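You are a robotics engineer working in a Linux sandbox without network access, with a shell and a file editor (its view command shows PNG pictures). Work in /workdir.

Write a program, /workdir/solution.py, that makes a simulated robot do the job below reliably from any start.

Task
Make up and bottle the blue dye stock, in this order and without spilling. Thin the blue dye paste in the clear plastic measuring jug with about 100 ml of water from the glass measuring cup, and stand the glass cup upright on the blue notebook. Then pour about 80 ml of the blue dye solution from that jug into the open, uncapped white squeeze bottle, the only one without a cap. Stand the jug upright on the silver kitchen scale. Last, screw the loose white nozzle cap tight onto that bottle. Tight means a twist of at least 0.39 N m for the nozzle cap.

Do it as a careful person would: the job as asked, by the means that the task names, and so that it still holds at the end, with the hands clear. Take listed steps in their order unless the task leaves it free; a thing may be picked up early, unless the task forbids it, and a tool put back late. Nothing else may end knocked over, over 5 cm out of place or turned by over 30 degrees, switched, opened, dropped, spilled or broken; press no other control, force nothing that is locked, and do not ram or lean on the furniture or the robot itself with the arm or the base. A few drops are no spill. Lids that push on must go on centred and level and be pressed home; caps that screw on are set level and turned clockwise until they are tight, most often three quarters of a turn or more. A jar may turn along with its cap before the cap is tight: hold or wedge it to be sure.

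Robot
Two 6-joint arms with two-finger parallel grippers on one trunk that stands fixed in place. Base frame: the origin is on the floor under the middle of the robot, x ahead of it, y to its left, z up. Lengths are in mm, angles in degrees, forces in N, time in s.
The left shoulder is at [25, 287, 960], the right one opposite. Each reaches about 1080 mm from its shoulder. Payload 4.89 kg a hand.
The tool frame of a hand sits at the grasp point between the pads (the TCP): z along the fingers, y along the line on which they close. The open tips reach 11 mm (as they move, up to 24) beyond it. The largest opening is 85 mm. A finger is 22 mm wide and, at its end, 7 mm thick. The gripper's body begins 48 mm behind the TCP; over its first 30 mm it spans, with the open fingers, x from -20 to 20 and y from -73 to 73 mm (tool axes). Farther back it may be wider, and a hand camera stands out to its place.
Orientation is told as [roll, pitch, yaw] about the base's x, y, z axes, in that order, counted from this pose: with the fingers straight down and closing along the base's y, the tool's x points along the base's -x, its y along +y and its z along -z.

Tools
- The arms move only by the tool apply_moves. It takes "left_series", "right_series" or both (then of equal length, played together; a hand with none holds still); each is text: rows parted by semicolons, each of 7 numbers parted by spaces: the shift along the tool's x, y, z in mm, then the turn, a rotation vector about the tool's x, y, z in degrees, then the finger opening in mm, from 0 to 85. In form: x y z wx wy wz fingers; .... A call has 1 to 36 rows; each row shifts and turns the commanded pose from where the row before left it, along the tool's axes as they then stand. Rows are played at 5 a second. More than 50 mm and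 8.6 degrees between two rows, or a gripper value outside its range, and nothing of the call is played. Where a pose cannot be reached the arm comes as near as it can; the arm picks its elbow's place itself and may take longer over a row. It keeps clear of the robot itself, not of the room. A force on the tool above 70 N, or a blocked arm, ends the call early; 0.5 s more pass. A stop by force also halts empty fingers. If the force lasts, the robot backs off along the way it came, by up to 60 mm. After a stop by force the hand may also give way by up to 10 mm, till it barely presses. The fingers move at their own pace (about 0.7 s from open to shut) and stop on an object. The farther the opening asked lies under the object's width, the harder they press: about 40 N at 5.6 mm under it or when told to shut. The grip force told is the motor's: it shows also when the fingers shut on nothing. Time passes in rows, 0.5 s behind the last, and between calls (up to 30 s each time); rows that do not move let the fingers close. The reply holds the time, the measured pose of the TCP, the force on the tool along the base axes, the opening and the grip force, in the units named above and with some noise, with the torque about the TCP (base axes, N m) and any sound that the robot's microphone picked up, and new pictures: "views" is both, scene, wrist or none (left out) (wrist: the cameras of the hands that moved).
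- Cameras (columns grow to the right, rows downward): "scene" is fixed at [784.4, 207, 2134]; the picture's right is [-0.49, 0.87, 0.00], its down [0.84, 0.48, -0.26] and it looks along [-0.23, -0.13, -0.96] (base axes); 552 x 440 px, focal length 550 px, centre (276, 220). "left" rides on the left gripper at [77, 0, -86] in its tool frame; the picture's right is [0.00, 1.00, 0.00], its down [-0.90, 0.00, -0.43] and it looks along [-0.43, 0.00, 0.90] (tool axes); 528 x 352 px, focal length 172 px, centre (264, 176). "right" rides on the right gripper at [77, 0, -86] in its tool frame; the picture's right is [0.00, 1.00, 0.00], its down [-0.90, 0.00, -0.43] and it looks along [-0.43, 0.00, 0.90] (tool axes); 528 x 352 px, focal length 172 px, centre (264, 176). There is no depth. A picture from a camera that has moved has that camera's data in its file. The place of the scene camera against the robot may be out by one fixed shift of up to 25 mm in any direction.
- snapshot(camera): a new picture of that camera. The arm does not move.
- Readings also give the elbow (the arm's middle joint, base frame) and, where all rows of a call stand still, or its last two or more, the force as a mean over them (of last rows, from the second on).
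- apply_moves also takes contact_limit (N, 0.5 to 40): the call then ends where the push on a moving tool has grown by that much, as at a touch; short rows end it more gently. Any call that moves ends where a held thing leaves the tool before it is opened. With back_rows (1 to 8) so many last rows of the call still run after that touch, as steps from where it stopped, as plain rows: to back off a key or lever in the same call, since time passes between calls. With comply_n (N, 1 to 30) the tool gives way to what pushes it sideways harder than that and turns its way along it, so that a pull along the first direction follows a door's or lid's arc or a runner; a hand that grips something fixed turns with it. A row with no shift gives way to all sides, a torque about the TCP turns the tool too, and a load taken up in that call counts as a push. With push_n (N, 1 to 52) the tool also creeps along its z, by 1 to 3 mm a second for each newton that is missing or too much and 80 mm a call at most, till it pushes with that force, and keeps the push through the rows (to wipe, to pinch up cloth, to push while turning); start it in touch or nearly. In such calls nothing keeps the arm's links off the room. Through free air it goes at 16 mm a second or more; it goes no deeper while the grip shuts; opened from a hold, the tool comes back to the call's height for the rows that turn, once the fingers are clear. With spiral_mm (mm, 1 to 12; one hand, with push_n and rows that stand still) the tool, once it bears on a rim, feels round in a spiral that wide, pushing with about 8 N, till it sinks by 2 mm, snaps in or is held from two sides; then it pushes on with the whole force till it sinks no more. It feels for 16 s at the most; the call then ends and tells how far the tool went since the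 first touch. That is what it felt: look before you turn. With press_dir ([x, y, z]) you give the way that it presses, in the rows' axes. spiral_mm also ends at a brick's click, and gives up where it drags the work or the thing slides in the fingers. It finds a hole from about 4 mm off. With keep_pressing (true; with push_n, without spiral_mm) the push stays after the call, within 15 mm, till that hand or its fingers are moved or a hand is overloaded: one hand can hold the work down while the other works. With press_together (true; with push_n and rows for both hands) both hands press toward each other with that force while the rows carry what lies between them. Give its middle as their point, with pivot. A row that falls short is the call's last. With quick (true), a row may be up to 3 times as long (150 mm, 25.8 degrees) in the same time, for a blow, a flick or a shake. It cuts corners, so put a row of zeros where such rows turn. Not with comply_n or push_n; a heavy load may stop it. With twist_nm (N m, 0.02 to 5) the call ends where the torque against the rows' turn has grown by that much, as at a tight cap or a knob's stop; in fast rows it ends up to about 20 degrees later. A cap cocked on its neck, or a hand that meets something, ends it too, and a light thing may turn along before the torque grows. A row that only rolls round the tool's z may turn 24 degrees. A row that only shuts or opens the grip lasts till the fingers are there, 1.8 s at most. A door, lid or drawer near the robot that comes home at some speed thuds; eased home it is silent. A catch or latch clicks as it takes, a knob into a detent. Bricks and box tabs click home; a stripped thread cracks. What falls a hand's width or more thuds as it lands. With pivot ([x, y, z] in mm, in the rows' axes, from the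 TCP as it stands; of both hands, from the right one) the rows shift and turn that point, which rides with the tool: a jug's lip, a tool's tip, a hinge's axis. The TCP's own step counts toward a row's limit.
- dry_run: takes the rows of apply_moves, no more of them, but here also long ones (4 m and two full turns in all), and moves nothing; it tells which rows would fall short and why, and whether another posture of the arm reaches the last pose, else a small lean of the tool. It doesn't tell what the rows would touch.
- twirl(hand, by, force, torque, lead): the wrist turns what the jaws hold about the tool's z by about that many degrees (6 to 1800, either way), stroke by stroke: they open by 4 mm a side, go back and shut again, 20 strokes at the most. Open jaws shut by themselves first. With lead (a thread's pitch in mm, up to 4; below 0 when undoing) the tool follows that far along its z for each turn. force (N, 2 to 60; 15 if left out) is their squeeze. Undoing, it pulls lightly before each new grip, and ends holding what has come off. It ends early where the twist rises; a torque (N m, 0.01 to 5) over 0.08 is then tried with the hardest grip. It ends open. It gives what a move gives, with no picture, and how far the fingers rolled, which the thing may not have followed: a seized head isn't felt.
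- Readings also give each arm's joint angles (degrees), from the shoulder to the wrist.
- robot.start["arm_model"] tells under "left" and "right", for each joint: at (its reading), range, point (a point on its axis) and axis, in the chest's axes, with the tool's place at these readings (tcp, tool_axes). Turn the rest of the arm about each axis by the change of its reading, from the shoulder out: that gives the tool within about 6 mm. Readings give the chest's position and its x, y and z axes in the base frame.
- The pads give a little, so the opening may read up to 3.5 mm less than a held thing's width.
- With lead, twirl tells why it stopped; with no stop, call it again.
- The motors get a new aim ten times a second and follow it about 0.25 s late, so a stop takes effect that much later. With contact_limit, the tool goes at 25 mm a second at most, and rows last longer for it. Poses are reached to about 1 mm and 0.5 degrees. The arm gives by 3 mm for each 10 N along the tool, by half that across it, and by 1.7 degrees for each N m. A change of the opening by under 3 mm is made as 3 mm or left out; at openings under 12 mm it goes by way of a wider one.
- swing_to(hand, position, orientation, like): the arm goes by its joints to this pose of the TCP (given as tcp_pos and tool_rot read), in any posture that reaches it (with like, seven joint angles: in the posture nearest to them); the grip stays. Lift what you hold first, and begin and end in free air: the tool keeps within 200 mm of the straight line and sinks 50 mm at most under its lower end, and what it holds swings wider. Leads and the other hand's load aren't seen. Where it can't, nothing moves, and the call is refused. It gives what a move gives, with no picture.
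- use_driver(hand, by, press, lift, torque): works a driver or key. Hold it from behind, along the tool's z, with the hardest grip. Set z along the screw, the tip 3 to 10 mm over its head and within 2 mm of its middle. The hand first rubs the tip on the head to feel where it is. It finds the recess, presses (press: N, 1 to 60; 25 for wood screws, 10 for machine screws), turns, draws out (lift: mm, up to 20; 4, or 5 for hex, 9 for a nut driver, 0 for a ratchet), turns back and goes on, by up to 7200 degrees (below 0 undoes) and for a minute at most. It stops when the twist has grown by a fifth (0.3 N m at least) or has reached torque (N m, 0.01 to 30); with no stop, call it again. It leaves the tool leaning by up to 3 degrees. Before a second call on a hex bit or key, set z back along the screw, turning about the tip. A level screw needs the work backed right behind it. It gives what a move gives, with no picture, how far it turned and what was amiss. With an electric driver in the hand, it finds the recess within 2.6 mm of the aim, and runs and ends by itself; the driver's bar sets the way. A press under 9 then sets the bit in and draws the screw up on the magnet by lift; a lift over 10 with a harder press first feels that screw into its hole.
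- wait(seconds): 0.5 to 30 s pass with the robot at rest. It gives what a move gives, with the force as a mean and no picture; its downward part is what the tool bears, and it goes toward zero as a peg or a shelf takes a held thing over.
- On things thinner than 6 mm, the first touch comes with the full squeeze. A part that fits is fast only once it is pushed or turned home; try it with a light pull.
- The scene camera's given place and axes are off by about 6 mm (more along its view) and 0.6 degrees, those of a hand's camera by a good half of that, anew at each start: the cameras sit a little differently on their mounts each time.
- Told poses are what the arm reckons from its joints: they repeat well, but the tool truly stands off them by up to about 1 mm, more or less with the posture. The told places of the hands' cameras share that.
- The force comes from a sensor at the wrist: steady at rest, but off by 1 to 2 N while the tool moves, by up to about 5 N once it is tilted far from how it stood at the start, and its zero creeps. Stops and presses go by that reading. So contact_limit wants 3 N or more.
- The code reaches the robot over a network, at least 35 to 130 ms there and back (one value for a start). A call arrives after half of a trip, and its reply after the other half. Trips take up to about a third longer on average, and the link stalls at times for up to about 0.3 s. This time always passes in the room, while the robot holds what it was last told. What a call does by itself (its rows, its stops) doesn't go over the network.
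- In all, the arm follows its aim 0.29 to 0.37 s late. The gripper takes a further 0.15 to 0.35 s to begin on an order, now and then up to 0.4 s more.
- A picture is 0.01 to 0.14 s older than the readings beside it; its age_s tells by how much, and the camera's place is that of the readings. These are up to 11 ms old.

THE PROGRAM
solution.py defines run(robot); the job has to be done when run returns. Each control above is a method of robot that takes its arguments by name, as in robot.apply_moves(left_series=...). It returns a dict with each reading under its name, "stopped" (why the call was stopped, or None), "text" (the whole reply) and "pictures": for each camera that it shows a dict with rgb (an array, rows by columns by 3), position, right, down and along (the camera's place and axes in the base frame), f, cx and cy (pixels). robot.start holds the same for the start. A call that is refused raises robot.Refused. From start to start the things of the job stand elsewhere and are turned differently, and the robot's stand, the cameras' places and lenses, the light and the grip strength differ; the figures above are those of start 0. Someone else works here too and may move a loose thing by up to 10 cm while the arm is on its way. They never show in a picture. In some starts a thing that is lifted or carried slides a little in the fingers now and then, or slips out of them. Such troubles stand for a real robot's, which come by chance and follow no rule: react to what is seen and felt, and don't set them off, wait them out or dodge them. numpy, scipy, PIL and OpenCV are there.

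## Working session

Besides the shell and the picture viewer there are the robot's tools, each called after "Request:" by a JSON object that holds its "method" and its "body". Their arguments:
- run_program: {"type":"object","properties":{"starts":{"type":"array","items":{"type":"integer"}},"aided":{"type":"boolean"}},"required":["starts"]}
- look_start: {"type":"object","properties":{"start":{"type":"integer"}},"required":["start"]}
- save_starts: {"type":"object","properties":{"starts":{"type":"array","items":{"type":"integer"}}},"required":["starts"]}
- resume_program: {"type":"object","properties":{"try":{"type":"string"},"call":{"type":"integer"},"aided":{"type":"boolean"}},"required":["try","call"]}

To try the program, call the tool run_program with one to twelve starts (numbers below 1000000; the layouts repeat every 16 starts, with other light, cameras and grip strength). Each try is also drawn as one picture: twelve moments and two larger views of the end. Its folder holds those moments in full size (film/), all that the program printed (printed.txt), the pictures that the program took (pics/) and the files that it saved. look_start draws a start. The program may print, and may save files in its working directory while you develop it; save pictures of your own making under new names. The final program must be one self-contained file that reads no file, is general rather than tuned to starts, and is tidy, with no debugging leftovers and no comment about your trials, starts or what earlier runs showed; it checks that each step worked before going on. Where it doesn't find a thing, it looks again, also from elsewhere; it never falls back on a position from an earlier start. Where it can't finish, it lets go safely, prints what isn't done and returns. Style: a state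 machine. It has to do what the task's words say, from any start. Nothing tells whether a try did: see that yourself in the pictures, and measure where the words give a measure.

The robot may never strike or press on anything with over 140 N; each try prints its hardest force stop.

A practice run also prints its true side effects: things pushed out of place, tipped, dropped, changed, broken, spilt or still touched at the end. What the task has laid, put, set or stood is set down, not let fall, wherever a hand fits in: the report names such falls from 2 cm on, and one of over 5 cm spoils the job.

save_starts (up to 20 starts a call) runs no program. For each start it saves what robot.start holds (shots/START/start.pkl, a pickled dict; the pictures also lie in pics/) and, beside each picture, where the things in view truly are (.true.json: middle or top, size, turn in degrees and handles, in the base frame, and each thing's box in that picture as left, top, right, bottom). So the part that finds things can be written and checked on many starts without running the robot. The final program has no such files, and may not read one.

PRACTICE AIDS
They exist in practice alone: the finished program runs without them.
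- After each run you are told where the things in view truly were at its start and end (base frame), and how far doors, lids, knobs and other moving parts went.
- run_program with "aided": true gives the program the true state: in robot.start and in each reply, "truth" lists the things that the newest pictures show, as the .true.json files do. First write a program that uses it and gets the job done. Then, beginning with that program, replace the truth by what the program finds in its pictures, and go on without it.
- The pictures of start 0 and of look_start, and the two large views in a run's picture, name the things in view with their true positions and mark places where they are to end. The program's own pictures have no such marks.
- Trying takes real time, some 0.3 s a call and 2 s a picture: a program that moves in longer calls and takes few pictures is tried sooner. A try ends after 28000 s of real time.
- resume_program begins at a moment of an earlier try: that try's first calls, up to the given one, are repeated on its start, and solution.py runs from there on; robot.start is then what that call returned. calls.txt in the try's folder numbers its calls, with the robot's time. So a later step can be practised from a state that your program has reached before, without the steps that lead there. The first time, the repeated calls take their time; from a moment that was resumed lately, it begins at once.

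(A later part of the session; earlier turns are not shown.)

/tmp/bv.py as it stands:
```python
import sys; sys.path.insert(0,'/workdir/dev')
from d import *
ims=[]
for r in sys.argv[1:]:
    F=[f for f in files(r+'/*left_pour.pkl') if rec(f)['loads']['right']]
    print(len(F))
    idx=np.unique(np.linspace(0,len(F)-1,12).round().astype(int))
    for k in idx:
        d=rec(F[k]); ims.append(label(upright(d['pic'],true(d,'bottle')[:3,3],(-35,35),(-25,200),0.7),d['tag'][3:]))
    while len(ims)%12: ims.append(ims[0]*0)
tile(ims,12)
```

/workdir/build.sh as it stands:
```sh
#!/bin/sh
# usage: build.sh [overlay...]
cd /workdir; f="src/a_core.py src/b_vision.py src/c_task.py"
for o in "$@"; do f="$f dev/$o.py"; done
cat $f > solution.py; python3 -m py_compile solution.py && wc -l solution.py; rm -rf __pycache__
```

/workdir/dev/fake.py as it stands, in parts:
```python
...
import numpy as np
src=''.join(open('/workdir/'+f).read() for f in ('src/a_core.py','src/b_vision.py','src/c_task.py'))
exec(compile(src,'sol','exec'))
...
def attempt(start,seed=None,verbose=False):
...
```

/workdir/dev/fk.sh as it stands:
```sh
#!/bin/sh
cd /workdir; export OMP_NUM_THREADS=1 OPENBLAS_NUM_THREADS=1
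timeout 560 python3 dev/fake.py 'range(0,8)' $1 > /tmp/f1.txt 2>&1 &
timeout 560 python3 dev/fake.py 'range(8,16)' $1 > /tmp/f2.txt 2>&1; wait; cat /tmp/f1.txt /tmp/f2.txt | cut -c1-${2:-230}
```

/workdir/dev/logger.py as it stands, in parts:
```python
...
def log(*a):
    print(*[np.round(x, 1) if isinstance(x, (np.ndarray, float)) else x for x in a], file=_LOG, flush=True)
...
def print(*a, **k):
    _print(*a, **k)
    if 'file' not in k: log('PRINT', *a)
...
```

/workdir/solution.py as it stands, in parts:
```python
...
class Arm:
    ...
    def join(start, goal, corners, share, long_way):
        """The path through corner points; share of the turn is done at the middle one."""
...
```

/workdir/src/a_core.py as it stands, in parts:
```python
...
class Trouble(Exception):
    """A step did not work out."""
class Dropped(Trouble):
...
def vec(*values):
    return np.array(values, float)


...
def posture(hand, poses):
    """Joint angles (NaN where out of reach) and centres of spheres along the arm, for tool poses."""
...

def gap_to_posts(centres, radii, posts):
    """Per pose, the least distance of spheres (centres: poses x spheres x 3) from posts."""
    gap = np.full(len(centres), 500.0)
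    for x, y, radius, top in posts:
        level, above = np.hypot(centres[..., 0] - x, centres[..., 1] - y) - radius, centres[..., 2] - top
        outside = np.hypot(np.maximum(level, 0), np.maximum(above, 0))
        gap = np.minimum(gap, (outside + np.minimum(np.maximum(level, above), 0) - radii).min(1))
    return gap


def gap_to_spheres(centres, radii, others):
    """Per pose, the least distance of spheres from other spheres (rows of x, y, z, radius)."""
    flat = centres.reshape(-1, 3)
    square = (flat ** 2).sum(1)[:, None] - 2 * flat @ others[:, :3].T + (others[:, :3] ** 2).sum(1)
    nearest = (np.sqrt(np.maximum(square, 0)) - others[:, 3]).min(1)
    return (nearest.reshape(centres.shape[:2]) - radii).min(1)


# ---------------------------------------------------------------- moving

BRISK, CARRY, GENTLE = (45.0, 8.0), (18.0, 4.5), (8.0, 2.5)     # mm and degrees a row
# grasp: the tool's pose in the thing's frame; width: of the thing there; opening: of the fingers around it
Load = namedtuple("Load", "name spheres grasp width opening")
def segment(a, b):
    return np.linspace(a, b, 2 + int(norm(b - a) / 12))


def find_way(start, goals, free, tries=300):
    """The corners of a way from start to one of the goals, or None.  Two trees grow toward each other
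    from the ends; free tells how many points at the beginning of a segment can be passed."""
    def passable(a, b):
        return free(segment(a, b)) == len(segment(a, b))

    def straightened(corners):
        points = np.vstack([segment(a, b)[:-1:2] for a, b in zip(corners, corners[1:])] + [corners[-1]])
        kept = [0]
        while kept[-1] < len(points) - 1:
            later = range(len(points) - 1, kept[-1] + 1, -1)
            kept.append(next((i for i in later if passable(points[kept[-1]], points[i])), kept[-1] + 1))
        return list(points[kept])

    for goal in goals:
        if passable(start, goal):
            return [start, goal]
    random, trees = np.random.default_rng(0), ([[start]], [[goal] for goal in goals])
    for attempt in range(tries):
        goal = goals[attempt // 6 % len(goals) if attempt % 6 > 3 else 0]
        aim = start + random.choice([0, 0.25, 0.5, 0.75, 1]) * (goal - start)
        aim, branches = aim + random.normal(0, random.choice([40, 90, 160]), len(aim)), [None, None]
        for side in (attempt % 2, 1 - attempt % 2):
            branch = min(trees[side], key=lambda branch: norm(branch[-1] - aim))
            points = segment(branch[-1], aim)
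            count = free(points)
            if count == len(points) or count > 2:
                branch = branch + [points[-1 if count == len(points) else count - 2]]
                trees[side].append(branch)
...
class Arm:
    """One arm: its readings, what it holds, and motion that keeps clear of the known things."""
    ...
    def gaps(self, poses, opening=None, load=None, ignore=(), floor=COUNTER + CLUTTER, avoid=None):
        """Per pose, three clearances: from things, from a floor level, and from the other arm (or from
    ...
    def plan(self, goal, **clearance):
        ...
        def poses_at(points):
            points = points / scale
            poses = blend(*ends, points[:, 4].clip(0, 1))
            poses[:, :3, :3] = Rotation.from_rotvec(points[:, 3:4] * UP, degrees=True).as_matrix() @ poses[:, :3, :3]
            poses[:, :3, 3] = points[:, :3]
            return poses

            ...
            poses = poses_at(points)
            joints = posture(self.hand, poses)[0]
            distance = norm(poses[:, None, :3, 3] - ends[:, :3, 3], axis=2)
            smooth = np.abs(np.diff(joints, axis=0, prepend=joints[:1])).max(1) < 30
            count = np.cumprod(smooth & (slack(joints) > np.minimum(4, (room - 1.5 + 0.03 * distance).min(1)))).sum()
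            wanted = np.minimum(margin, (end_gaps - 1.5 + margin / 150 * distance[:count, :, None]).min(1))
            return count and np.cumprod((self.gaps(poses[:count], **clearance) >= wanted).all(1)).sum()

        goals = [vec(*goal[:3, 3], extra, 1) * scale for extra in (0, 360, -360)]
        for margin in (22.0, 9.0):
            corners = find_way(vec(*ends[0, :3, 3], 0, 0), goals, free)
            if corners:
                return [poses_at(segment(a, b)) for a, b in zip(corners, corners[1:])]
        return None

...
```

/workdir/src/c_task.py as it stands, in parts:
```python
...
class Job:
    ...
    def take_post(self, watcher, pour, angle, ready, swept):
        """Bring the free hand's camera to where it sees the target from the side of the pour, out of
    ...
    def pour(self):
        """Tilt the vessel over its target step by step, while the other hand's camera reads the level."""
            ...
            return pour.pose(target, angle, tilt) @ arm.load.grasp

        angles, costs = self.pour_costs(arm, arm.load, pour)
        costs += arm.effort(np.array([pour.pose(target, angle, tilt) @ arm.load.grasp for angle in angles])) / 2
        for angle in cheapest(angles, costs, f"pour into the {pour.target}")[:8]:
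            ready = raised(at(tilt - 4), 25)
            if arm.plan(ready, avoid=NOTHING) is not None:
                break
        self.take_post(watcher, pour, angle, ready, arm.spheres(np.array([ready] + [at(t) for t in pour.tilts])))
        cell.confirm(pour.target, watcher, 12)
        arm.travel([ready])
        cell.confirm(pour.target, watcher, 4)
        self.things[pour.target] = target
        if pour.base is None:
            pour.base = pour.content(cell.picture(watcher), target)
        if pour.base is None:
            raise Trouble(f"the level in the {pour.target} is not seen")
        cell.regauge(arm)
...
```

```bash
cd /workdir && cat > /tmp/prof.py <<'E'
import sys,cProfile,pstats,signal
a=sys.argv[1:]; sys.argv=['x','[]']; __name__='m'
exec(open('/workdir/dev/fake.py').read())
def h(*_): raise KeyboardInterrupt
signal.signal(signal.SIGALRM,h); signal.alarm(60)
pr=cProfile.Profile(); pr.enable()
try: attempt(int(a[0]))
except KeyboardInterrupt:
    import traceback; print(''.join(l.split(', in ')[-1].split('\n')[0]+' ' for l in traceback.format_tb(sys.exc_info()[2])))
pr.disable(); st=pstats.Stats(pr)
for k,v in sorted(st.stats.items(),key=lambda kv:-kv[1][3])[:22]: print(k[2],v[0],round(v[2],1),round(v[3],1))
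E
export OMP_NUM_THREADS=1 OPENBLAS_NUM_THREADS=1; python3 /tmp/prof.py 3 > /tmp/p3.txt & python3 /tmp/prof.py 2 > /tmp/p2.txt; wait; paste /tmp/p3.txt /tmp/p2.txt | cut -c1-260
```

```text
<module> attempt run pour take_post travel <genexpr> plan find_way free gaps gap_to_posts h 	2 None None None rows 1193 calls 109 cpu 49.7 [ l cup 8][ r jug 4][ l cap 6]done
attempt 1 0.0 60.0	attempt 1 0.0 50.8
run 1 0.0 60.0	run 1 0.0 50.8
pour 1 0.0 58.4	pour 2 0.0 34.5
plan 18 0.0 45.1	gaps 2097 0.2 32.6
find_way 24 0.6 45.0	gap_to_spheres 2099 30.3 30.9
free 7650 0.9 40.2	take_post 2 0.0 30.7
gaps 7759 0.5 32.3	strain 894 0.1 24.4
take_post 1 0.0 15.8	travel 34 0.0 14.0
gap_to_spheres 7759 13.8 14.3	plan 38 0.0 13.1
posture 15828 4.5 11.7	find_way 38 0.1 12.9
gap_to_posts 7778 10.5 11.5	free 1326 0.2 12.4
strain 108 0.0 9.5	fetch 3 0.0 9.6
body 7806 0.8 9.5	passable 568 0.0 6.6
poses_at 7661 0.5 8.3	straightened 32 0.0 5.7
blend 7854 3.1 7.7	<built-in method builtins.next> 928 0.0 5.7
cross 31656 1.3 3.9	<genexpr> 136 0.0 5.7
travel 12 0.0 3.2	gap_to_posts 2130 5.2 5.6
<built-in method builtins.min> 10258 0.2 3.1	load_cost 386 0.0 5.5
<lambda> 239443 0.8 2.9	posture 7143 2.2 5.5
<genexpr> 1 0.0 2.7	body 3382 0.4 4.1
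<method 'reduce' of 'numpy.ufunc' objects> 413858 2.3 2.3	seat_cap 1 0.0 3.8
moveaxis 94982 0.6 2.3	take2 3 0.0 3.8
```

```bash
cd /workdir && python3 - <<'E'
p='src/a_core.py'; s=open(p).read()
a=s.index("def gap_to_posts("); b=s.index("# ---------------------------------------------------------------- moving")
s=s[:a]+'''def gap_to_posts(centres, radii, posts):
    """Per pose, the least distance of spheres (centres: poses x spheres x 3) from posts."""
    gap, (x, y, z) = np.full(centres.shape[:2], np.inf, "f"), np.moveaxis(centres, 2, 0).astype("f", order="C")
    for post_x, post_y, radius, top in np.float32(posts):
        level, above = np.sqrt((x - post_x) ** 2 + (y - post_y) ** 2) - radius, z - top
        outside = np.sqrt(np.maximum(level, 0) ** 2 + np.maximum(above, 0) ** 2)
        gap = np.minimum(gap, outside + np.minimum(np.maximum(level, above), 0))
    return np.minimum((gap - radii).min(1), 500)


def gap_to_spheres(centres, radii, others):
    """Per pose, the least distance of spheres from other spheres (rows of x, y, z, radius)."""
    gap, (x, y, z) = np.full(centres.shape[:2], np.inf, "f"), np.moveaxis(centres, 2, 0).astype("f", order="C")
    low, high = centres.min((0, 1)) - 150, centres.max((0, 1)) + 150
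    others = np.float32(others[((others[:, :3].T + others[:, 3]).T > low).all(1) & ((others[:, :3].T - others[:, 3]).T < high).all(1)])
    for group in np.array_split(others, 1 + len(others) * gap.size // 100000):
        a, b, c, radius = group.T[..., None, None]
        gap = np.minimum(gap, (np.sqrt((x - a) ** 2 + (y - b) ** 2 + (z - c) ** 2) - radius).min(0, initial=500))
    return (gap - radii).min(1)


'''+s[b:]
open(p,'w').write(s)
E
cat > /tmp/dbg2.py <<'E'
import sys,traceback
sys.argv=['x','[]']; __name__='m'
exec(open('/workdir/dev/fake.py').read())
np.set_printoptions(precision=1,suppress=True,linewidth=190)
pl=Arm.plan; n=[0]
def plan(self,goal,**kw):
    t=time.process_time(); r=pl(self,goal,**kw); t=time.process_time()-t
    if r is None or t>1:
        f=sys._getframe(1); G=np.array([self.pose,goal]); print(f.f_code.co_name,f.f_back.f_code.co_name,self.hand,r and len(r),round(t,1),G[:,:3,3].ravel(),'gaps',self.gaps(G,**kw).ravel(),'j',posture(self.hand,G)[0].ravel().round(),file=sys.stderr)
        n[0]+=1
        if n[0]>9: raise SystemExit
    return r
Arm.plan=plan
attempt(int(os.environ['S']),int(os.environ['SEED']) if 'SEED' in os.environ else None)
E
export OMP_NUM_THREADS=1 OPENBLAS_NUM_THREADS=1;S=3 python3 /tmp/dbg2.py 2>&1 | cut -c1-260 &  S=2 python3 /tmp/dbg2.py > /tmp/o.txt 2>&1; wait; cat /tmp/o.txt
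```

```text
pour run left None 2.8 [ 778.9  163.3 1035.   724.3 -170.  1115.1] gaps [ 52.7  24.  415.   31.   98.8 415. ] j [  10.   38.   55.   93.   90.  133.   36.   57.   14.   86.  100. -122.]
pour run left None 2.8 [ 778.9  163.3 1035.   723.2 -182.9 1115.1] gaps [ 52.7  24.  415.   31.   98.8 415. ] j [  10.   38.   55.   93.   90.  133.   36.   57.   15.   88.   98. -131.]
pour run left None 2.8 [ 778.9  163.3 1035.   719.8 -195.4 1115.1] gaps [ 52.7  24.  415.   31.   98.8 415. ] j [  10.   38.   55.   93.   90.  133.   36.   57.   15.   89.   95. -141.]
pour run left None 3.3 [ 778.9  163.3 1035.   714.4 -207.2 1115.1] gaps [ 52.7  24.  415.   31.   98.8 415. ] j [  10.   38.   55.   93.   90.  133.   36.   57.   15.   90.   92. -151.]
pour run left None 2.8 [ 778.9  163.3 1035.   706.9 -217.8 1115.1] gaps [ 52.7  24.  415.   31.   98.8 415. ] j [  10.   38.   55.   93.   90.  133.   36.   57.   15.   90.   89. -160.]
pour run left None 2.7 [ 778.9  163.3 1035.   697.8 -226.9 1115.1] gaps [ 52.7  24.  415.   31.   98.8 415. ] j [  10.   38.   55.   93.   90.  133.   36.   57.   15.   89.   86. -170.]
<genexpr> travel left None 2.7 [ 778.9  163.3 1035.   697.8 -226.9 1115.1] gaps [ 52.7  24.  380.3  31.   98.8  44.5] j [  10.   38.   55.   93.   90.  133.   36.   57.   15.   89.   86. -170.]
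<genexpr> travel left None 2.8 [ 778.9  163.3 1035.   697.8 -226.9 1115.1] gaps [ 52.7  24.  302.5  31.   98.8 104.1] j [  10.   38.   55.   93.   90.  133.   36.   57.   15.   89.   86. -170.]
<genexpr> travel left None 3.2 [ 778.9  163.3 1035.   697.8 -226.9 1115.1] gaps [ 52.7  24.  380.5  31.   98.8  66.1] j [  10.   38.   55.   93.   90.  133.   36.   57.   15.   89.   86. -170.]
<genexpr> travel left None 3.1 [ 778.9  163.3 1035.   697.8 -226.9 1115.1] gaps [ 52.7  24.  403.7  31.   98.8  98.5] j [  10.   38.   55.   93.   90.  133.   36.   57.   15.   89.   86. -170.]
2 None None None rows 1193 calls 109 cpu 7.7 [ l cup 8][ r jug 4][ l cap 6]done
```

```bash
cd /workdir && python3 - <<'E'
p='src/a_core.py'; s=open(p).read()
s=s.replace('def find_way(start, goals, free, tries=300):\n    """The corners of a way from start to one of the goals, or None.','def find_way(start, goal, free, tries=300):\n    """The corners of a way from start to goal, or None.')
s=s.replace('''    for goal in goals:
        if passable(start, goal):
            return [start, goal]
    random, trees = np.random.default_rng(0), ([[start]], [[goal] for goal in goals])
    for attempt in range(tries):
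        goal = goals[attempt // 6 % len(goals) if attempt % 6 > 3 else 0]
''','''    if passable(start, goal):
        return [start, goal]
    random, trees = np.random.default_rng(0), ([[start]], [[goal]])
    for attempt in range(tries):
''')
s=s.replace('''        goals = [vec(*goal[:3, 3], extra, 1) * scale for extra in (0, 360, -360)]
        for margin in (22.0, 9.0):
            corners = find_way(vec(*ends[0, :3, 3], 0, 0), goals, free)
''','''        def roll_on_way_to(point):
            return np.nansum(np.abs(np.diff(posture(self.hand, poses_at(segment(first, point)))[0][:, 5])))

        first = vec(*ends[0, :3, 3], 0, 0)
        last = min((vec(*goal[:3, 3], extra, 1) * scale for extra in (0, 360, -360)), key=roll_on_way_to)
        for margin in (22.0, 9.0):
            corners = find_way(first, last, free)
''')
open(p,'w').write(s)
p='src/c_task.py'; s=open(p).read()
s=s.replace('''                break
        self.take_post(''','''                break
        else:
            raise Trouble(f"no clear way to the {pour.target}")
        self.take_post(''')
open(p,'w').write(s)
E
dev/fk.sh
```

```text
0 None None None rows 1191 calls 109 cpu 5.8 [ l cup 12][ r jug 4][ l cap 15]done
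1 None None None rows 1134 calls 106 cpu 7.4 [ l cup 8][ r jug 4][ l cap 14]done
2 None None None rows 1195 calls 109 cpu 10.1 [ l cup 8][ r jug 4][ l cap 6]done
3 None None None rows 1220 calls 112 cpu 10.6 [ l cup 12][ r jug 4][ l cap 85]done
4 None None None rows 1143 calls 110 cpu 11.2 [ l cup 8][ r jug 4][ l cap 8]done
5 None None None rows 1152 calls 109 cpu 11.8 [ l cup 8][ r jug 4][ l cap 8]done
6 None None None rows 1148 calls 109 cpu 10.4 [ l cup 2][ r jug 4][ l cap 33]done
7 None None None rows 1165 calls 109 cpu 12.8 [ l cup 8][ r jug 4][ l cap 4]done
8 None None None rows 1186 calls 103 cpu 7.4 [ l cup 6][ r jug 4][ l cap 65]done
9 None None None rows 1149 calls 107 cpu 8.1 [ l cup 8][ r jug 4][ l cap 14]done
10 None None None rows 1108 calls 104 cpu 5.3 [ l cup 8][ r jug 4][ l cap 16]done
11 None None None rows 1176 calls 105 cpu 8.6 [ l cup 8][ r jug 4][ l cap 14]done
12 None None None rows 1217 calls 112 cpu 16.0 [ l cup 4][ r jug 3][ l cap 67]done
13 None None None rows 1146 calls 112 cpu 13.6 [ l cup 8][ r jug 4][ l cap 9]done
14 None None None rows 1134 calls 105 cpu 8.3 [ l cup 8][ r jug 4][ l cap 62]done
15 None None None rows 1163 calls 102 cpu 7.6 [ l cup 8][ r jug 4][ l cap 65]done
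```

```bash
cd /workdir && ./build.sh logger aided
```

```text
1222 solution.py
```

Request:
{"method": "run_program", "body": {"starts": [3,4,6,13,23,39,28,58], "aided": true}}

```text
start 3: the program ran to its end; ended at 470 s after 232 calls; force stops 0; side effects: spilled 6 ml or g; something was spilt; picture: runs/010_start3/film.png
truly, at the start (base frame, mm): glass measuring cup middle [781.0, 150.0, 943.0], turned 99.0 degrees; plastic measuring jug middle [665.0, -161.0, 956.0], turned -149.0 degrees; notebook middle [696.0, 361.0, 906.0], turned 1.0 degrees; squeeze bottle middle [668.0, 205.0, 981.0], turned -137.0 degrees; kitchen scale pan top [748.0, -460.0, 918.0], turned -90.0 degrees
truly, at the end (base frame, mm): glass measuring cup middle [702.0, 366.0, 956.0], turned -138.0 degrees; plastic measuring jug middle [751.0, -472.0, 974.0], turned 119.0 degrees; notebook middle [696.0, 361.0, 906.0], turned 0.0 degrees; squeeze bottle middle [668.0, 205.0, 981.0], turned -136.0 degrees; kitchen scale pan top [748.0, -460.0, 918.0], turned -90.0 degrees; nozzle cap middle [668.0, 205.0, 1068.0], turned 175.0 degrees; kitchen scale tare button middle [644.0, -515.0, 919.0], slid to -0.0 (shut 0.0, open 2.0)
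truly, parts that move: upper box flap turns from -30 (shut) to 168 (open) degrees: 0 at the start, 0 to 0 on the way, 0 at the end; far side box flap turns from -20 (shut) to 185 (open) degrees: -0 at the start, -0 to -0 on the way, -0 at the end; kitchen scale tare button slides from 0 (shut) to 2 (open) mm: -0 at the start, -0 to -0 on the way, -0 at the end; eighth-teaspoon measure turns from -70 (shut) to 70 (open) degrees: -0 at the start, -0 to -0 on the way, -0 at the end; near side box flap turns from -178 (shut) to 20 (open) degrees: 0 at the start, 0 to 0 on the way, 0 at the end; spoon ring turns from -40 (shut) to 40 (open) degrees: -0 at the start, -0.1 to -0 on the way, -0.1 at the end; top tool chest drawer slides from 0 (shut) to 475 (open) mm: 0 at the start, 0 to 0 on the way, 0 at the end; dial turns from 0 (shut) to 355 (open) degrees: 0 at the start, 0 to 0 on the way, 0 at the end
done

start 4: the program ran to its end; ended at 448 s after 232 calls; force stops 0; side effects: spilled 20 ml or g; something was spilt; picture: runs/010_start4/film.png
truly, at the start (base frame, mm): glass measuring cup middle [698.0, 277.0, 943.0], turned 104.0 degrees; plastic measuring jug middle [615.0, -111.0, 956.0], turned -149.0 degrees; notebook middle [680.0, 430.0, 906.0], turned -90.0 degrees; squeeze bottle middle [749.0, 115.0, 981.0], turned -25.0 degrees; kitchen scale pan top [698.0, -410.0, 918.0], turned -90.0 degrees
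truly, at the end (base frame, mm): glass measuring cup middle [680.0, 419.0, 956.0], turned 90.0 degrees; plastic measuring jug middle [702.0, -424.0, 974.0], turned 119.0 degrees; notebook middle [680.0, 430.0, 906.0], turned -90.0 degrees; squeeze bottle middle [749.0, 115.0, 981.0], turned -25.0 degrees; kitchen scale pan top [698.0, -410.0, 918.0], turned -90.0 degrees; kitchen scale tare button middle [594.0, -465.0, 919.0], slid to -0.0 (shut 0.0, open 2.0); kitchen scale middle [680.0, -410.0, 909.0], turned -90.0 degrees
truly, parts that move: near side box flap turns from -178 (shut) to 20 (open) degrees: 0 at the start, 0 to 0 on the way, 0 at the end; upper box flap turns from -30 (shut) to 168 (open) degrees: 0 at the start, 0 to 0 on the way, 0 at the end; kitchen scale tare button slides from 0 (shut) to 2 (open) mm: -0 at the start, -0 to -0 on the way, -0 at the end; eighth-teaspoon measure turns from -70 (shut) to 70 (open) degrees: -0 at the start, -0 to -0 on the way, -0 at the end; spoon ring turns from -40 (shut) to 40 (open) degrees: -0 at the start, -0.1 to -0 on the way, -0.1 at the end; far side box flap turns from -20 (shut) to 185 (open) degrees: -0 at the start, -0 to -0 on the way, -0 at the end; dial turns from 0 (shut) to 355 (open) degrees: 0 at the start, 0 to 0 on the way, 0 at the end
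seat_cap: the right arm fell short of its path
seat_cap: the right arm fell short of its path
recover: the right arm fell short of its path
seat_cap: the right arm fell short of its path
recover: the right arm fell short of its path
seat_cap: the right arm fell short of its path
not done: set the cap on the bottle; screw the cap tight

start 6: the program ran to its end; ended at 552 s after 285 calls; force stops 0; side effects: spilled 23 ml or g; something was spilt; picture: runs/010_start6/film.png
truly, at the start (base frame, mm): glass measuring cup middle [781.0, 231.0, 943.0], turned -11.0 degrees; plastic measuring jug middle [665.0, -61.0, 956.0], turned -149.0 degrees; notebook middle [726.0, 422.0, 906.0], turned 60.0 degrees; squeeze bottle middle [790.0, 142.0, 981.0], turned 85.0 degrees; kitchen scale pan top [748.0, -360.0, 918.0], turned -90.0 degrees
truly, at the end (base frame, mm): glass measuring cup middle [720.0, 432.0, 956.0], turned -75.0 degrees; plastic measuring jug middle [756.0, -372.0, 974.0], turned 130.0 degrees; notebook middle [726.0, 422.0, 906.0], turned 60.0 degrees; squeeze bottle middle [790.0, 142.0, 981.0], turned 85.0 degrees; kitchen scale pan top [748.0, -360.0, 918.0], turned -90.0 degrees; kitchen scale tare button middle [644.0, -415.0, 919.0], slid to -0.0 (shut 0.0, open 2.0)
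truly, parts that move: upper box flap turns from -30 (shut) to 168 (open) degrees: 0 at the start, 0 to 0 on the way, 0 at the end; near side box flap turns from -178 (shut) to 20 (open) degrees: 0 at the start, 0 to 0 on the way, 0 at the end; eighth-teaspoon measure turns from -70 (shut) to 70 (open) degrees: -0 at the start, -0 to -0 on the way, -0 at the end; kitchen scale tare button slides from 0 (shut) to 2 (open) mm: -0 at the start, -0 to -0 on the way, -0 at the end; spoon ring turns from -40 (shut) to 40 (open) degrees: -0 at the start, -0.1 to 0.1 on the way, 0.1 at the end; propping box flap turns from -200 (shut) to 0 (open) degrees: 0 at the start, 0 to 0 on the way, 0 at the end; dial turns from 0 (shut) to 355 (open) degrees: 0 at the start, 0 to 0 on the way, 0 at the end
done

start 13: the program ran to its end; ended at 585 s after 282 calls; force stops 0; side effects: spilled 17 ml or g; something was spilt; picture: runs/010_start13/film.png
truly, at the start (base frame, mm): glass measuring cup middle [746.0, 287.0, 943.0], turned -2.0 degrees; plastic measuring jug middle [615.0, -111.0, 956.0], turned -149.0 degrees; notebook middle [703.0, 460.0, 906.0], turned -168.0 degrees; squeeze bottle middle [769.0, 96.0, 981.0], turned -114.0 degrees; kitchen scale pan top [698.0, -410.0, 918.0], turned -90.0 degrees
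truly, at the end (base frame, mm): glass measuring cup middle [703.0, 446.0, 956.0], turned 89.0 degrees; plastic measuring jug middle [714.0, -416.0, 974.0], turned 161.0 degrees; notebook middle [703.0, 460.0, 906.0], turned -168.0 degrees; squeeze bottle middle [769.0, 96.0, 981.0], turned -114.0 degrees; kitchen scale pan top [698.0, -410.0, 918.0], turned -90.0 degrees; kitchen scale tare button middle [594.0, -465.0, 919.0], slid to -0.0 (shut 0.0, open 2.0); kitchen scale middle [680.0, -410.0, 909.0], turned -90.0 degrees
truly, parts that move: upper box flap turns from -30 (shut) to 168 (open) degrees: 0 at the start, 0 to 0 on the way, 0 at the end; kitchen scale tare button slides from 0 (shut) to 2 (open) mm: -0 at the start, -0 to -0 on the way, -0 at the end; spoon ring turns from -40 (shut) to 40 (open) degrees: -0 at the start, -0.1 to -0 on the way, -0.1 at the end; eighth-teaspoon measure turns from -70 (shut) to 70 (open) degrees: -0 at the start, -0 to -0 on the way, -0 at the end; near side box flap turns from -178 (shut) to 20 (open) degrees: 0 at the start, 0 to 0 on the way, 0 at the end; far side box flap turns from -20 (shut) to 185 (open) degrees: -0 at the start, -0 to -0 on the way, -0 at the end; dial turns from 0 (shut) to 355 (open) degrees: 0 at the start, 0 to 0 on the way, 0 at the end
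fetch: the fingers met something on the way to the cap
fetch: the fingers met something on the way to the cap
fetch: the fingers met something on the way to the cap
fetch: the fingers met something on the way to the cap
done

start 23: the program ran to its end; ended at 455 s after 220 calls; force stops 0; side effects: spilled 6 ml or g; something was spilt; picture: runs/010_start23/film.png
truly, at the start (base frame, mm): glass measuring cup middle [741.0, 159.0, 943.0], turned -112.0 degrees; plastic measuring jug middle [615.0, -161.0, 956.0], turned -149.0 degrees; notebook middle [680.0, 380.0, 906.0], turned -90.0 degrees; squeeze bottle middle [721.0, 25.0, 981.0], turned 7.0 degrees; kitchen scale pan top [698.0, -460.0, 918.0], turned -90.0 degrees
truly, at the end (base frame, mm): glass measuring cup middle [687.0, 381.0, 956.0], turned 117.0 degrees; plastic measuring jug middle [704.0, -475.0, 974.0], turned 117.0 degrees; notebook middle [680.0, 380.0, 906.0], turned -90.0 degrees; squeeze bottle middle [721.0, 22.0, 981.0], turned 11.0 degrees; kitchen scale pan top [698.0, -460.0, 918.0], turned -90.0 degrees; kitchen scale tare button middle [594.0, -515.0, 919.0], slid to -0.0 (shut 0.0, open 2.0); kitchen scale middle [680.0, -460.0, 909.0], turned -90.0 degrees
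truly, parts that move: upper box flap turns from -30 (shut) to 168 (open) degrees: 0 at the start, 0 to 0 on the way, 0 at the end; far side box flap turns from -20 (shut) to 185 (open) degrees: -0 at the start, -0 to -0 on the way, -0 at the end; near side box flap turns from -178 (shut) to 20 (open) degrees: 0 at the start, 0 to 0 on the way, 0 at the end; kitchen scale tare button slides from 0 (shut) to 2 (open) mm: -0 at the start, -0 to -0 on the way, -0 at the end; eighth-teaspoon measure turns from -70 (shut) to 70 (open) degrees: -0 at the start, -0 to -0 on the way, -0 at the end; spoon ring turns from -40 (shut) to 40 (open) degrees: -0 at the start, -0.1 to -0 on the way, -0.1 at the end; propping box flap turns from -200 (shut) to 0 (open) degrees: 0 at the start, 0 to 0 on the way, 0 at the end; dial turns from 0 (shut) to 355 (open) degrees: 0 at the start, 0 to 0 on the way, 0 at the end
66 ml went into the jug instead of 100 ml
done

start 39: the program ran to its end; ended at 643 s after 306 calls; force stops 0; side effects: bottle open tipped; spilled 46 ml or g; bottle open was pushed out of place; bottle open/cap is still touched; something was spilt; picture: runs/010_start39/film.png
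truly, at the start (base frame, mm): glass measuring cup middle [741.0, 159.0, 943.0], turned -112.0 degrees; plastic measuring jug middle [615.0, -161.0, 956.0], turned -149.0 degrees; notebook middle [680.0, 380.0, 906.0], turned -90.0 degrees; squeeze bottle middle [721.0, 25.0, 981.0], turned 7.0 degrees; kitchen scale pan top [698.0, -460.0, 918.0], turned -90.0 degrees; ringed tablespoon measure middle [648.0, -106.0, 905.0], turned 166.0 degrees
truly, at the end (base frame, mm): glass measuring cup middle [686.0, 374.0, 956.0], turned 120.0 degrees; plastic measuring jug middle [702.0, -474.0, 974.0], turned 120.0 degrees; notebook middle [680.0, 380.0, 906.0], turned -90.0 degrees; squeeze bottle middle [748.0, 32.0, 966.0], turned -6.0 degrees; kitchen scale pan top [698.0, -460.0, 918.0], turned -90.0 degrees; nozzle cap middle [833.0, 33.0, 1025.0], turned 134.0 degrees; squeeze bottle middle [967.0, -14.0, 981.0], turned 51.0 degrees; nozzle cap middle [967.0, -14.0, 1068.0], turned 51.0 degrees; eighth-teaspoon measure middle [753.0, -90.0, 903.0], turned to -0.0 degrees (shut -70.0, open 70.0); dye jar lid middle [852.0, 200.0, 951.0], turned -34.0 degrees; dye jar middle [852.0, 200.0, 927.0], turned -34.0 degrees; squeeze bottle middle [957.0, 169.0, 981.0], turned -90.0 degrees; squeeze bottle middle [1014.0, 71.0, 981.0], turned 4.0 degrees; nozzle cap middle [957.0, 169.0, 1068.0], turned -90.0 degrees; nozzle cap middle [1014.0, 71.0, 1068.0], turned 4.0 degrees; squeeze bottle middle [952.0, -131.0, 981.0], turned -168.0 degrees
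truly, parts that move: upper box flap turns from -30 (shut) to 168 (open) degrees: 0 at the start, 0 to 0 on the way, 0 at the end; far side box flap turns from -20 (shut) to 185 (open) degrees: -0 at the start, -0 to -0 on the way, -0 at the end; near side box flap turns from -178 (shut) to 20 (open) degrees: 0 at the start, 0 to 0 on the way, 0 at the end; kitchen scale tare button slides from 0 (shut) to 2 (open) mm: -0 at the start, -0 to -0 on the way, -0 at the end; eighth-teaspoon measure turns from -70 (shut) to 70 (open) degrees: -0 at the start, -0 to -0 on the way, -0 at the end; spoon ring turns from -40 (shut) to 40 (open) degrees: -0 at the start, -0.1 to -0 on the way, -0.1 at the end; dial turns from 0 (shut) to 355 (open) degrees: 0 at the start, 0 to 0 on the way, 0 at the end
seat_cap: the cap does not meet the neck
seat_cap: the cap does not meet the neck
seat_cap: the cap does not meet the neck
seat_cap: the cap does not meet the neck
seat_cap: the cap does not meet the neck
seat_cap: the cap does not meet the neck
withdrawing: the cap slipped out of the left hand
not done: set the cap on the bottle; screw the cap tight

start 28: the program ran to its end; ended at 483 s after 260 calls; force stops 0; side effects: spilled 14 ml or g; something was spilt; picture: runs/010_start28/film.png
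truly, at the start (base frame, mm): glass measuring cup middle [680.0, 304.0, 943.0], turned 172.0 degrees; plastic measuring jug middle [565.0, -61.0, 956.0], turned -149.0 degrees; notebook middle [630.0, 480.0, 906.0], turned -90.0 degrees; squeeze bottle middle [799.0, 54.0, 981.0], turned 24.0 degrees; kitchen scale pan top [648.0, -360.0, 918.0], turned -90.0 degrees; blue-handled spoon middle [562.0, 155.0, 906.0], turned 73.0 degrees; ringed tablespoon measure middle [598.0, -6.0, 905.0], turned 166.0 degrees
truly, at the end (base frame, mm): glass measuring cup middle [630.0, 471.0, 956.0], turned 92.0 degrees; plastic measuring jug middle [662.0, -350.0, 974.0], turned -150.0 degrees; notebook middle [630.0, 480.0, 906.0], turned -90.0 degrees; squeeze bottle middle [799.0, 54.0, 981.0], turned 24.0 degrees; kitchen scale pan top [648.0, -360.0, 918.0], turned -90.0 degrees; kitchen scale tare button middle [544.0, -415.0, 919.0], slid to -0.0 (shut 0.0, open 2.0); kitchen scale middle [630.0, -360.0, 909.0], turned -90.0 degrees; blue-handled spoon middle [562.0, 155.0, 906.0], turned 73.0 degrees
truly, parts that move: upper box flap turns from -30 (shut) to 168 (open) degrees: 0 at the start, 0 to 0 on the way, 0 at the end; near side box flap turns from -178 (shut) to 20 (open) degrees: 0 at the start, 0 to 0 on the way, 0 at the end; kitchen scale tare button slides from 0 (shut) to 2 (open) mm: -0 at the start, -0 to -0 on the way, -0 at the end; dial turns from 0 (shut) to 355 (open) degrees: 0 at the start, 0 to 0 on the way, 0 at the end; spoon ring turns from -40 (shut) to 40 (open) degrees: -0 at the start, -0.1 to -0 on the way, -0.1 at the end; eighth-teaspoon measure turns from -70 (shut) to 70 (open) degrees: -0 at the start, -0 to -0 on the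 way, -0 at the end; far side box flap turns from -20 (shut) to 185 (open) degrees: -0 at the start, -0 to -0 on the way, -0 at the end
seat_cap: the right arm fell short of its path
seat_cap: the right arm fell short of its path
seat_cap: the right arm fell short of its path
seat_cap: the right arm fell short of its path
seat_cap: the right arm fell short of its path
seat_cap: the right arm fell short of its path
not done: set the cap on the bottle; screw the cap tight

start 58: the program ran to its end; ended at 431 s after 210 calls; force stops 0; side effects: spilled 5 ml or g; something was spilt; picture: runs/010_start58/film.png
truly, at the start (base frame, mm): glass measuring cup middle [654.0, 324.0, 943.0], turned -18.0 degrees; plastic measuring jug middle [565.0, -61.0, 956.0], turned -149.0 degrees; notebook middle [588.0, 584.0, 906.0], turned -177.0 degrees; squeeze bottle middle [720.0, 86.0, 981.0], turned -109.0 degrees; kitchen scale pan top [648.0, -360.0, 918.0], turned -90.0 degrees
truly, at the end (base frame, mm): glass measuring cup middle [577.0, 594.0, 956.0], turned -45.0 degrees; plastic measuring jug middle [655.0, -375.0, 974.0], turned 119.0 degrees; notebook middle [588.0, 584.0, 906.0], turned -177.0 degrees; squeeze bottle middle [720.0, 85.0, 981.0], turned -106.0 degrees; kitchen scale pan top [648.0, -360.0, 918.0], turned -90.0 degrees; kitchen scale tare button middle [544.0, -415.0, 919.0], slid to -0.0 (shut 0.0, open 2.0); kitchen scale middle [630.0, -360.0, 909.0], turned -90.0 degrees; blue-handled spoon middle [562.0, 155.0, 906.0], turned 73.0 degrees
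truly, parts that move: upper box flap turns from -30 (shut) to 168 (open) degrees: 0 at the start, 0 to 0 on the way, 0 at the end; near side box flap turns from -178 (shut) to 20 (open) degrees: 0 at the start, 0 to 0 on the way, 0 at the end; dial turns from 0 (shut) to 355 (open) degrees: 0 at the start, 0 to 0 on the way, 0 at the end; kitchen scale tare button slides from 0 (shut) to 2 (open) mm: -0 at the start, -0 to -0 on the way, -0 at the end; spoon ring turns from -40 (shut) to 40 (open) degrees: -0 at the start, -0.1 to -0 on the way, -0.1 at the end; eighth-teaspoon measure turns from -70 (shut) to 70 (open) degrees: -0 at the start, -0 to -0 on the way, -0 at the end; far side box flap turns from -20 (shut) to 185 (open) degrees: -0 at the start, -0 to -0 on the way, -0 at the end
done
```

```bash
cd /workdir; cat > dev/lg.py <<'E'
import sys,re,glob
for r in sys.argv[1:]:
  for d in sorted(glob.glob('/workdir/runs/'+r)):
    print('#####',d.split('/')[-1]); row=[]
    for l in open(d+'/log.txt'):
        l=l.rstrip()
        m=re.match(r'  pour (\w+) tilt (\S+) seen (\S+) poured (\S+)',l)
        if m: row.append(f"{m[2]}:{m[3].split('.')[0]}"+('' if m[3]==m[4] else f"({m[4].split('.')[0]})")); continue
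        if row: print('    ',' '.join(row)); row=[]
        if l.startswith(('==','  grip','  take')) or 'set_down/move' in l: continue
        if l.startswith('  twirl'): print(' ',l.split('[')[0].strip(),end=''); continue
        l=re.sub(r' F \[.*','',l); l=re.sub(r'stopped in row \d+ |the force on the tool changed by as much as was asked|; the commanded pose now \w*|/move/follow/play| +(?= )','',l)
        print(l[:170])
E
python3 dev/lg.py 010_start3 010_start4 010_start6 010_start13 010_start58 010_start23
```

```text
##### 010_start3
     29.5:13
 HELD call 41 cup err [-0.6 -1.1 -2.1 -0.6] tilt 36.6 z 1018.7 w 78.8
     36.4:13
 HELD call 45 cup err [ 1.5 0.2 -1.9 -3.5] tilt 42.5 z 1020.5 w 78.4
     42.5:13 47.9:13 52.6:23 56.9:47 61.5:67 66.6:81 70.2:95 71.2:109
 MOVED call 76 pour/tilt_back/follow/play jug [ 665. -161. 956. 0.] -> [ 662. -161. 956. 0.] -149.0
 HELD call 80 cup err [ 2.5 -0. -2.5 3.7] tilt 0.3 z 1104.5 w 78.4
 spot cup 5.8
 spot jug 3.0
 HELD call 105 jug err [-1.8 1.3 -5.4 4.9] tilt 1.1 z 964.1 w 7.2
     54.0:7 58.5:43 60.6:64 61.7:67 62.7:71 63.3:76
 HELD call 144 jug err [-0. 2. -4.2 6.1] tilt 63.9 z 1078.4 w 7.2
     63.7:79
 HELD call 151 jug err [-1.2 2.1 -4.8 9.9] tilt 0.1 z 984.8 w 7.2
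 spot jug 5.7
 HELD call 176 cap err [ 0.6 -0.1 4.2 3.7] tilt 0.3 z 1042.8 w 37.2
 HELD call 189 cap err [ 0.8 -0.1 5.7 5.8] tilt 0.2 z 1209.3 w 37.2
 call 196 seat_cap (left hand):  [] [ 672.2 202.6 1082.2] [668.5 205. 969.6]
 MOVED call 201 tighten_cap cap [ 673. 206. 1075. 12.] -> [ 668. 206. 1073. 0.] -95.0
  twirl 140.0 2  twirl 140.0 2 MOVED call 210 tighten_cap cap [ 668. 206. 1073. 0.] -> [ 668. 206. 1070. 0.] -15.0
  twirl 140.0 2  twirl 140.0 2 call 219 tighten_cap the twist at the wrist rose to the torque asked for [] [ 667.1 204.5 1075.3] [668.5 205.1 969.6]
  twirl 19.0 2PRINT done
end cpu 13.9 calls 230 pics 71
##### 010_start4
     29.5:0 36.4:-5(0) 42.5:0 47.9:17 52.6:46 56.9:62 61.5:78 65.0:95 65.8:98
 HELD call 77 cup err [1. 0.3 0.3 2.6] tilt 0.4 z 980.8 w 78.3
 spot cup 2.9
 HELD call 101 jug err [-2.3 0.9 -5. 4.3] tilt 0.7 z 964.8 w 7.3
     54.0:0 58.9:38 61.0:53 63.0:64 64.2:67 65.2:73 65.8:76 66.2:76 66.7:0(80)
 HELD call 154 jug err [-2.6 1.5 -3.3 9.8] tilt 0.2 z 984.3 w 6.8
 spot jug 3.6
PRINT seat_cap: the right arm fell short of its path
PRINT seat_cap: the right arm fell short of its path
PRINT recover: the right arm fell short of its path
PRINT seat_cap: the right arm fell short of its path
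PRINT recover: the right arm fell short of its path
PRINT seat_cap: the right arm fell short of its path
PRINT not done: set the cap on the bottle; screw the cap tight
end cpu 14.9 calls 228 pics 77
##### 010_start6
     29.5:2 36.4:-2(2) 42.5:4 47.9:32 52.6:50 56.9:76 60.3:82 63.1:90 64.8:93 66.0:90(93) 67.3:93 68.6:93 70.0:95 71.0:93(95) 71.9:95 72.9:93(95) 73.9:93(95) 75.0:93(95) 76.2:95 77.4:95 78.8:93(95) 80.3:95 82.0:93(95)
 HELD call 129 cup err [ 1.2 -0.9 -0.7 -2.1] tilt 22.1 z 996.2 w 80.4
 HELD call 133 cup err [ 1.6 -0.5 -1.8 2.9] tilt 0.1 z 979.8 w 80.4
 spot cup 3.6
 HELD call 156 jug err [-3.3 1.8 -5.7 4.1] tilt 0.9 z 964.4 w 7.2
     54.0:7 59.7:34 61.8:53 63.9:60 65.5:67 66.6:72 67.3:75 67.8:76 68.3:77 68.8:78
 HELD call 213 jug err [-2.3 2.2 -5.1 7.8] tilt 0.2 z 986.0 w 7.2
 HELD call 220 jug err [-2.5 2.7 -3.7 5.2] tilt 0.8 z 926.9 w 7.2
 spot jug 2.7
 call 256 seat_cap (left hand):  [] [ 788.3 140.3 1081. ] [789.9 141.6 970.3]
  twirl 140.0 2 MOVED call 265 tighten_cap cap [ 790. 142. 1073. 0.] -> [ 790. 142. 1070. 0.] 80.0
  twirl 140.0 2  twirl 140.0 2 call 275 tighten_cap the twist at the wrist rose to the torque asked for [] [ 790.9 142.4 1076.3] [789.9 141.6 970.3]
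  twirl 17.0 2PRINT done
end cpu 12.5 calls 283 pics 103
##### 010_start13
     29.5:-2(0) 36.4:-2(0) 42.5:12 47.9:27 52.6:57 56.9:79 60.0:92 61.2:100
 HELD call 98 jug err [-2.3 2.1 -5.2 4.3] tilt 0.7 z 964.9 w 7.0
     54.0:0 58.7:29 60.8:45 63.1:57 64.9:67 66.1:72 66.8:78
 call 167 fetch/take (left hand):  [] [839.9 80.5 956.6] [ 360.1 -401.5 1199.7]
PRINT fetch: the fingers met something on the way to the cap
 call 182 fetch/take (left hand):  [] [839.5 80.3 957.2] [ 360.1 -401.5 1199.7]
PRINT fetch: the fingers met something on the way to the cap
 call 197 fetch/take (left hand):  [] [839.5 80.1 957. ] [ 360.2 -401.5 1199.6]
PRINT fetch: the fingers met something on the way to the cap
 call 212 fetch/take (left hand):  [] [839.9 80.5 956.7] [ 360.2 -401.5 1199.6]
PRINT fetch: the fingers met something on the way to the cap
 call 252 seat_cap (left hand):  [] [ 769.2 96.9 1079.5] [769.3 95.7 970.2]
  twirl 140.0 2 MOVED call 261 tighten_cap cap [ 769. 96. 1073. 0.] -> [ 769. 96. 1070. 0.] -176.0
  twirl 140.0 2  twirl 140.0 2 call 270 tighten_cap the twist at the wrist rose to the torque asked for [] [ 769.3 96.3 1076.2] [769.4 95.8 970.2]
  twirl 17.0 2PRINT done
end cpu 26.7 calls 280 pics 75
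##### 010_start58
     29.5:2 36.4:2 42.5:4 47.9:26 52.6:49 56.9:64 61.5:88 63.4:101
 HELD call 95 jug err [-1.4 1.7 -6.1 4.2] tilt 0.8 z 964.8 w 7.1
     54.0:0 58.6:20 60.7:37 62.9:50 65.3:66 66.5:72 67.3:75 67.8:78
 HELD call 150 jug err [-1.2 1.6 -1.2 -0.6] tilt 0.6 z 919.4 w 8.2
 call 182 seat_cap (left hand):  [] [ 719.6 86.4 1080. ] [720.1 85.9 969.5]
  twirl 140.0 2 MOVED call 192 tighten_cap cap [ 720. 86. 1073. 0.] -> [ 720. 86. 1070. 0.] 66.0
  twirl 140.0 2  twirl 140.0 2 call 200 tighten_cap the twist at the wrist rose to the torque asked for [] [ 720.5 85.6 1076.1] [720. 85.8 969.5]
  twirl 17.0 2PRINT done
end cpu 9.3 calls 208 pics 69
##### 010_start23
 HELD call 21 cup err [ 1.5 -1.5 -2.4 2.9] tilt 0.1 z 966.4 w 78.5
 HELD call 28 cup err [ 1.2 -3.6 -7.9 1.6] tilt 5.4 z 975.9 w 77.9
 HELD call 29 cup err [ 2.9 -3.7 -11.9 -1.3] tilt 14.3 z 1043.2 w 78.5
     29.5:-2(0)
 HELD call 40 cup err [ 4.4 -3.3 -12.9 -4.6] tilt 36.6 z 1018.4 w 78.5
     36.4:0 42.5:2 47.9:-46(2) 52.6:-2(2) 56.9:-18(2) 61.5:13 66.6:29 72.6:49 80.0:63 82.0:66
 MOVED call 79 pour/tilt_back/follow/play jug [ 615. -161. 956. 0.] -> [ 616. -152. 956. 0.] -150.0
PRINT 66 ml went into the jug instead of 100 ml
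 HELD call 85 cup err [ 6.8 -3.5 -15.4 -5.7] tilt 15.7 z 1016.6 w 78.5
 HELD call 86 cup err [ 7.5 -2.9 -15.8 8.6] tilt 0.4 z 980.8 w 78.5
 MOVED call 94 stand/set_down/let_go/follow/play cup [686. 379. 957. 3.] -> [687. 381. 956. 0.] 117.0
 spot cup 13.2
 spot jug 9.3
 HELD call 109 jug err [-2. 1.9 -5.7 4.5] tilt 0.5 z 965.5 w 7.1
     54.0:26 55.8:41 57.7:58 59.1:74 59.5:80
 call 190 seat_cap (left hand):  [] [ 720.3 25. 1080.7] [720.9 25.1 984.8]
  twirl 140.0 2 MOVED call 200 tighten_cap cap [ 720. 25. 1073. 0.] -> [ 721. 25. 1070. 0.] -115.0
  twirl 140.0 2  twirl 140.0 2 call 210 tighten_cap the twist at the wrist rose to the torque asked for [] [ 721.4 25.4 1076.8] [721. 25.1 984.8]
  twirl 18.0 2 MOVED call 214 finish/free_hands/let_go/grip/play cap [ 721. 25. 1070. 0.] -> [ 721. 22. 1068. 0.] 78.0
 MOVED call 214 finish/free_hands/let_go/grip/play bottle [721. 25. 981. 0.] -> [721. 22. 981. 0.] 11.0
PRINT done
end cpu 15.5 calls 218 pics 69
```

```bash
cd /workdir && sed -i 's/(-35,35),(-25,200),0.7/(-45,45),(110,215),0.9/' /tmp/bv.py && python3 /tmp/bv.py 010_start3 010_start4 010_start6 010_start13 010_start28 010_start58 >/dev/null && python3 -c "
import cv2; a=cv2.imread('/workdir/dev/a.png'); print(a.shape)"
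```

```text
(702, 1200, 3)
```

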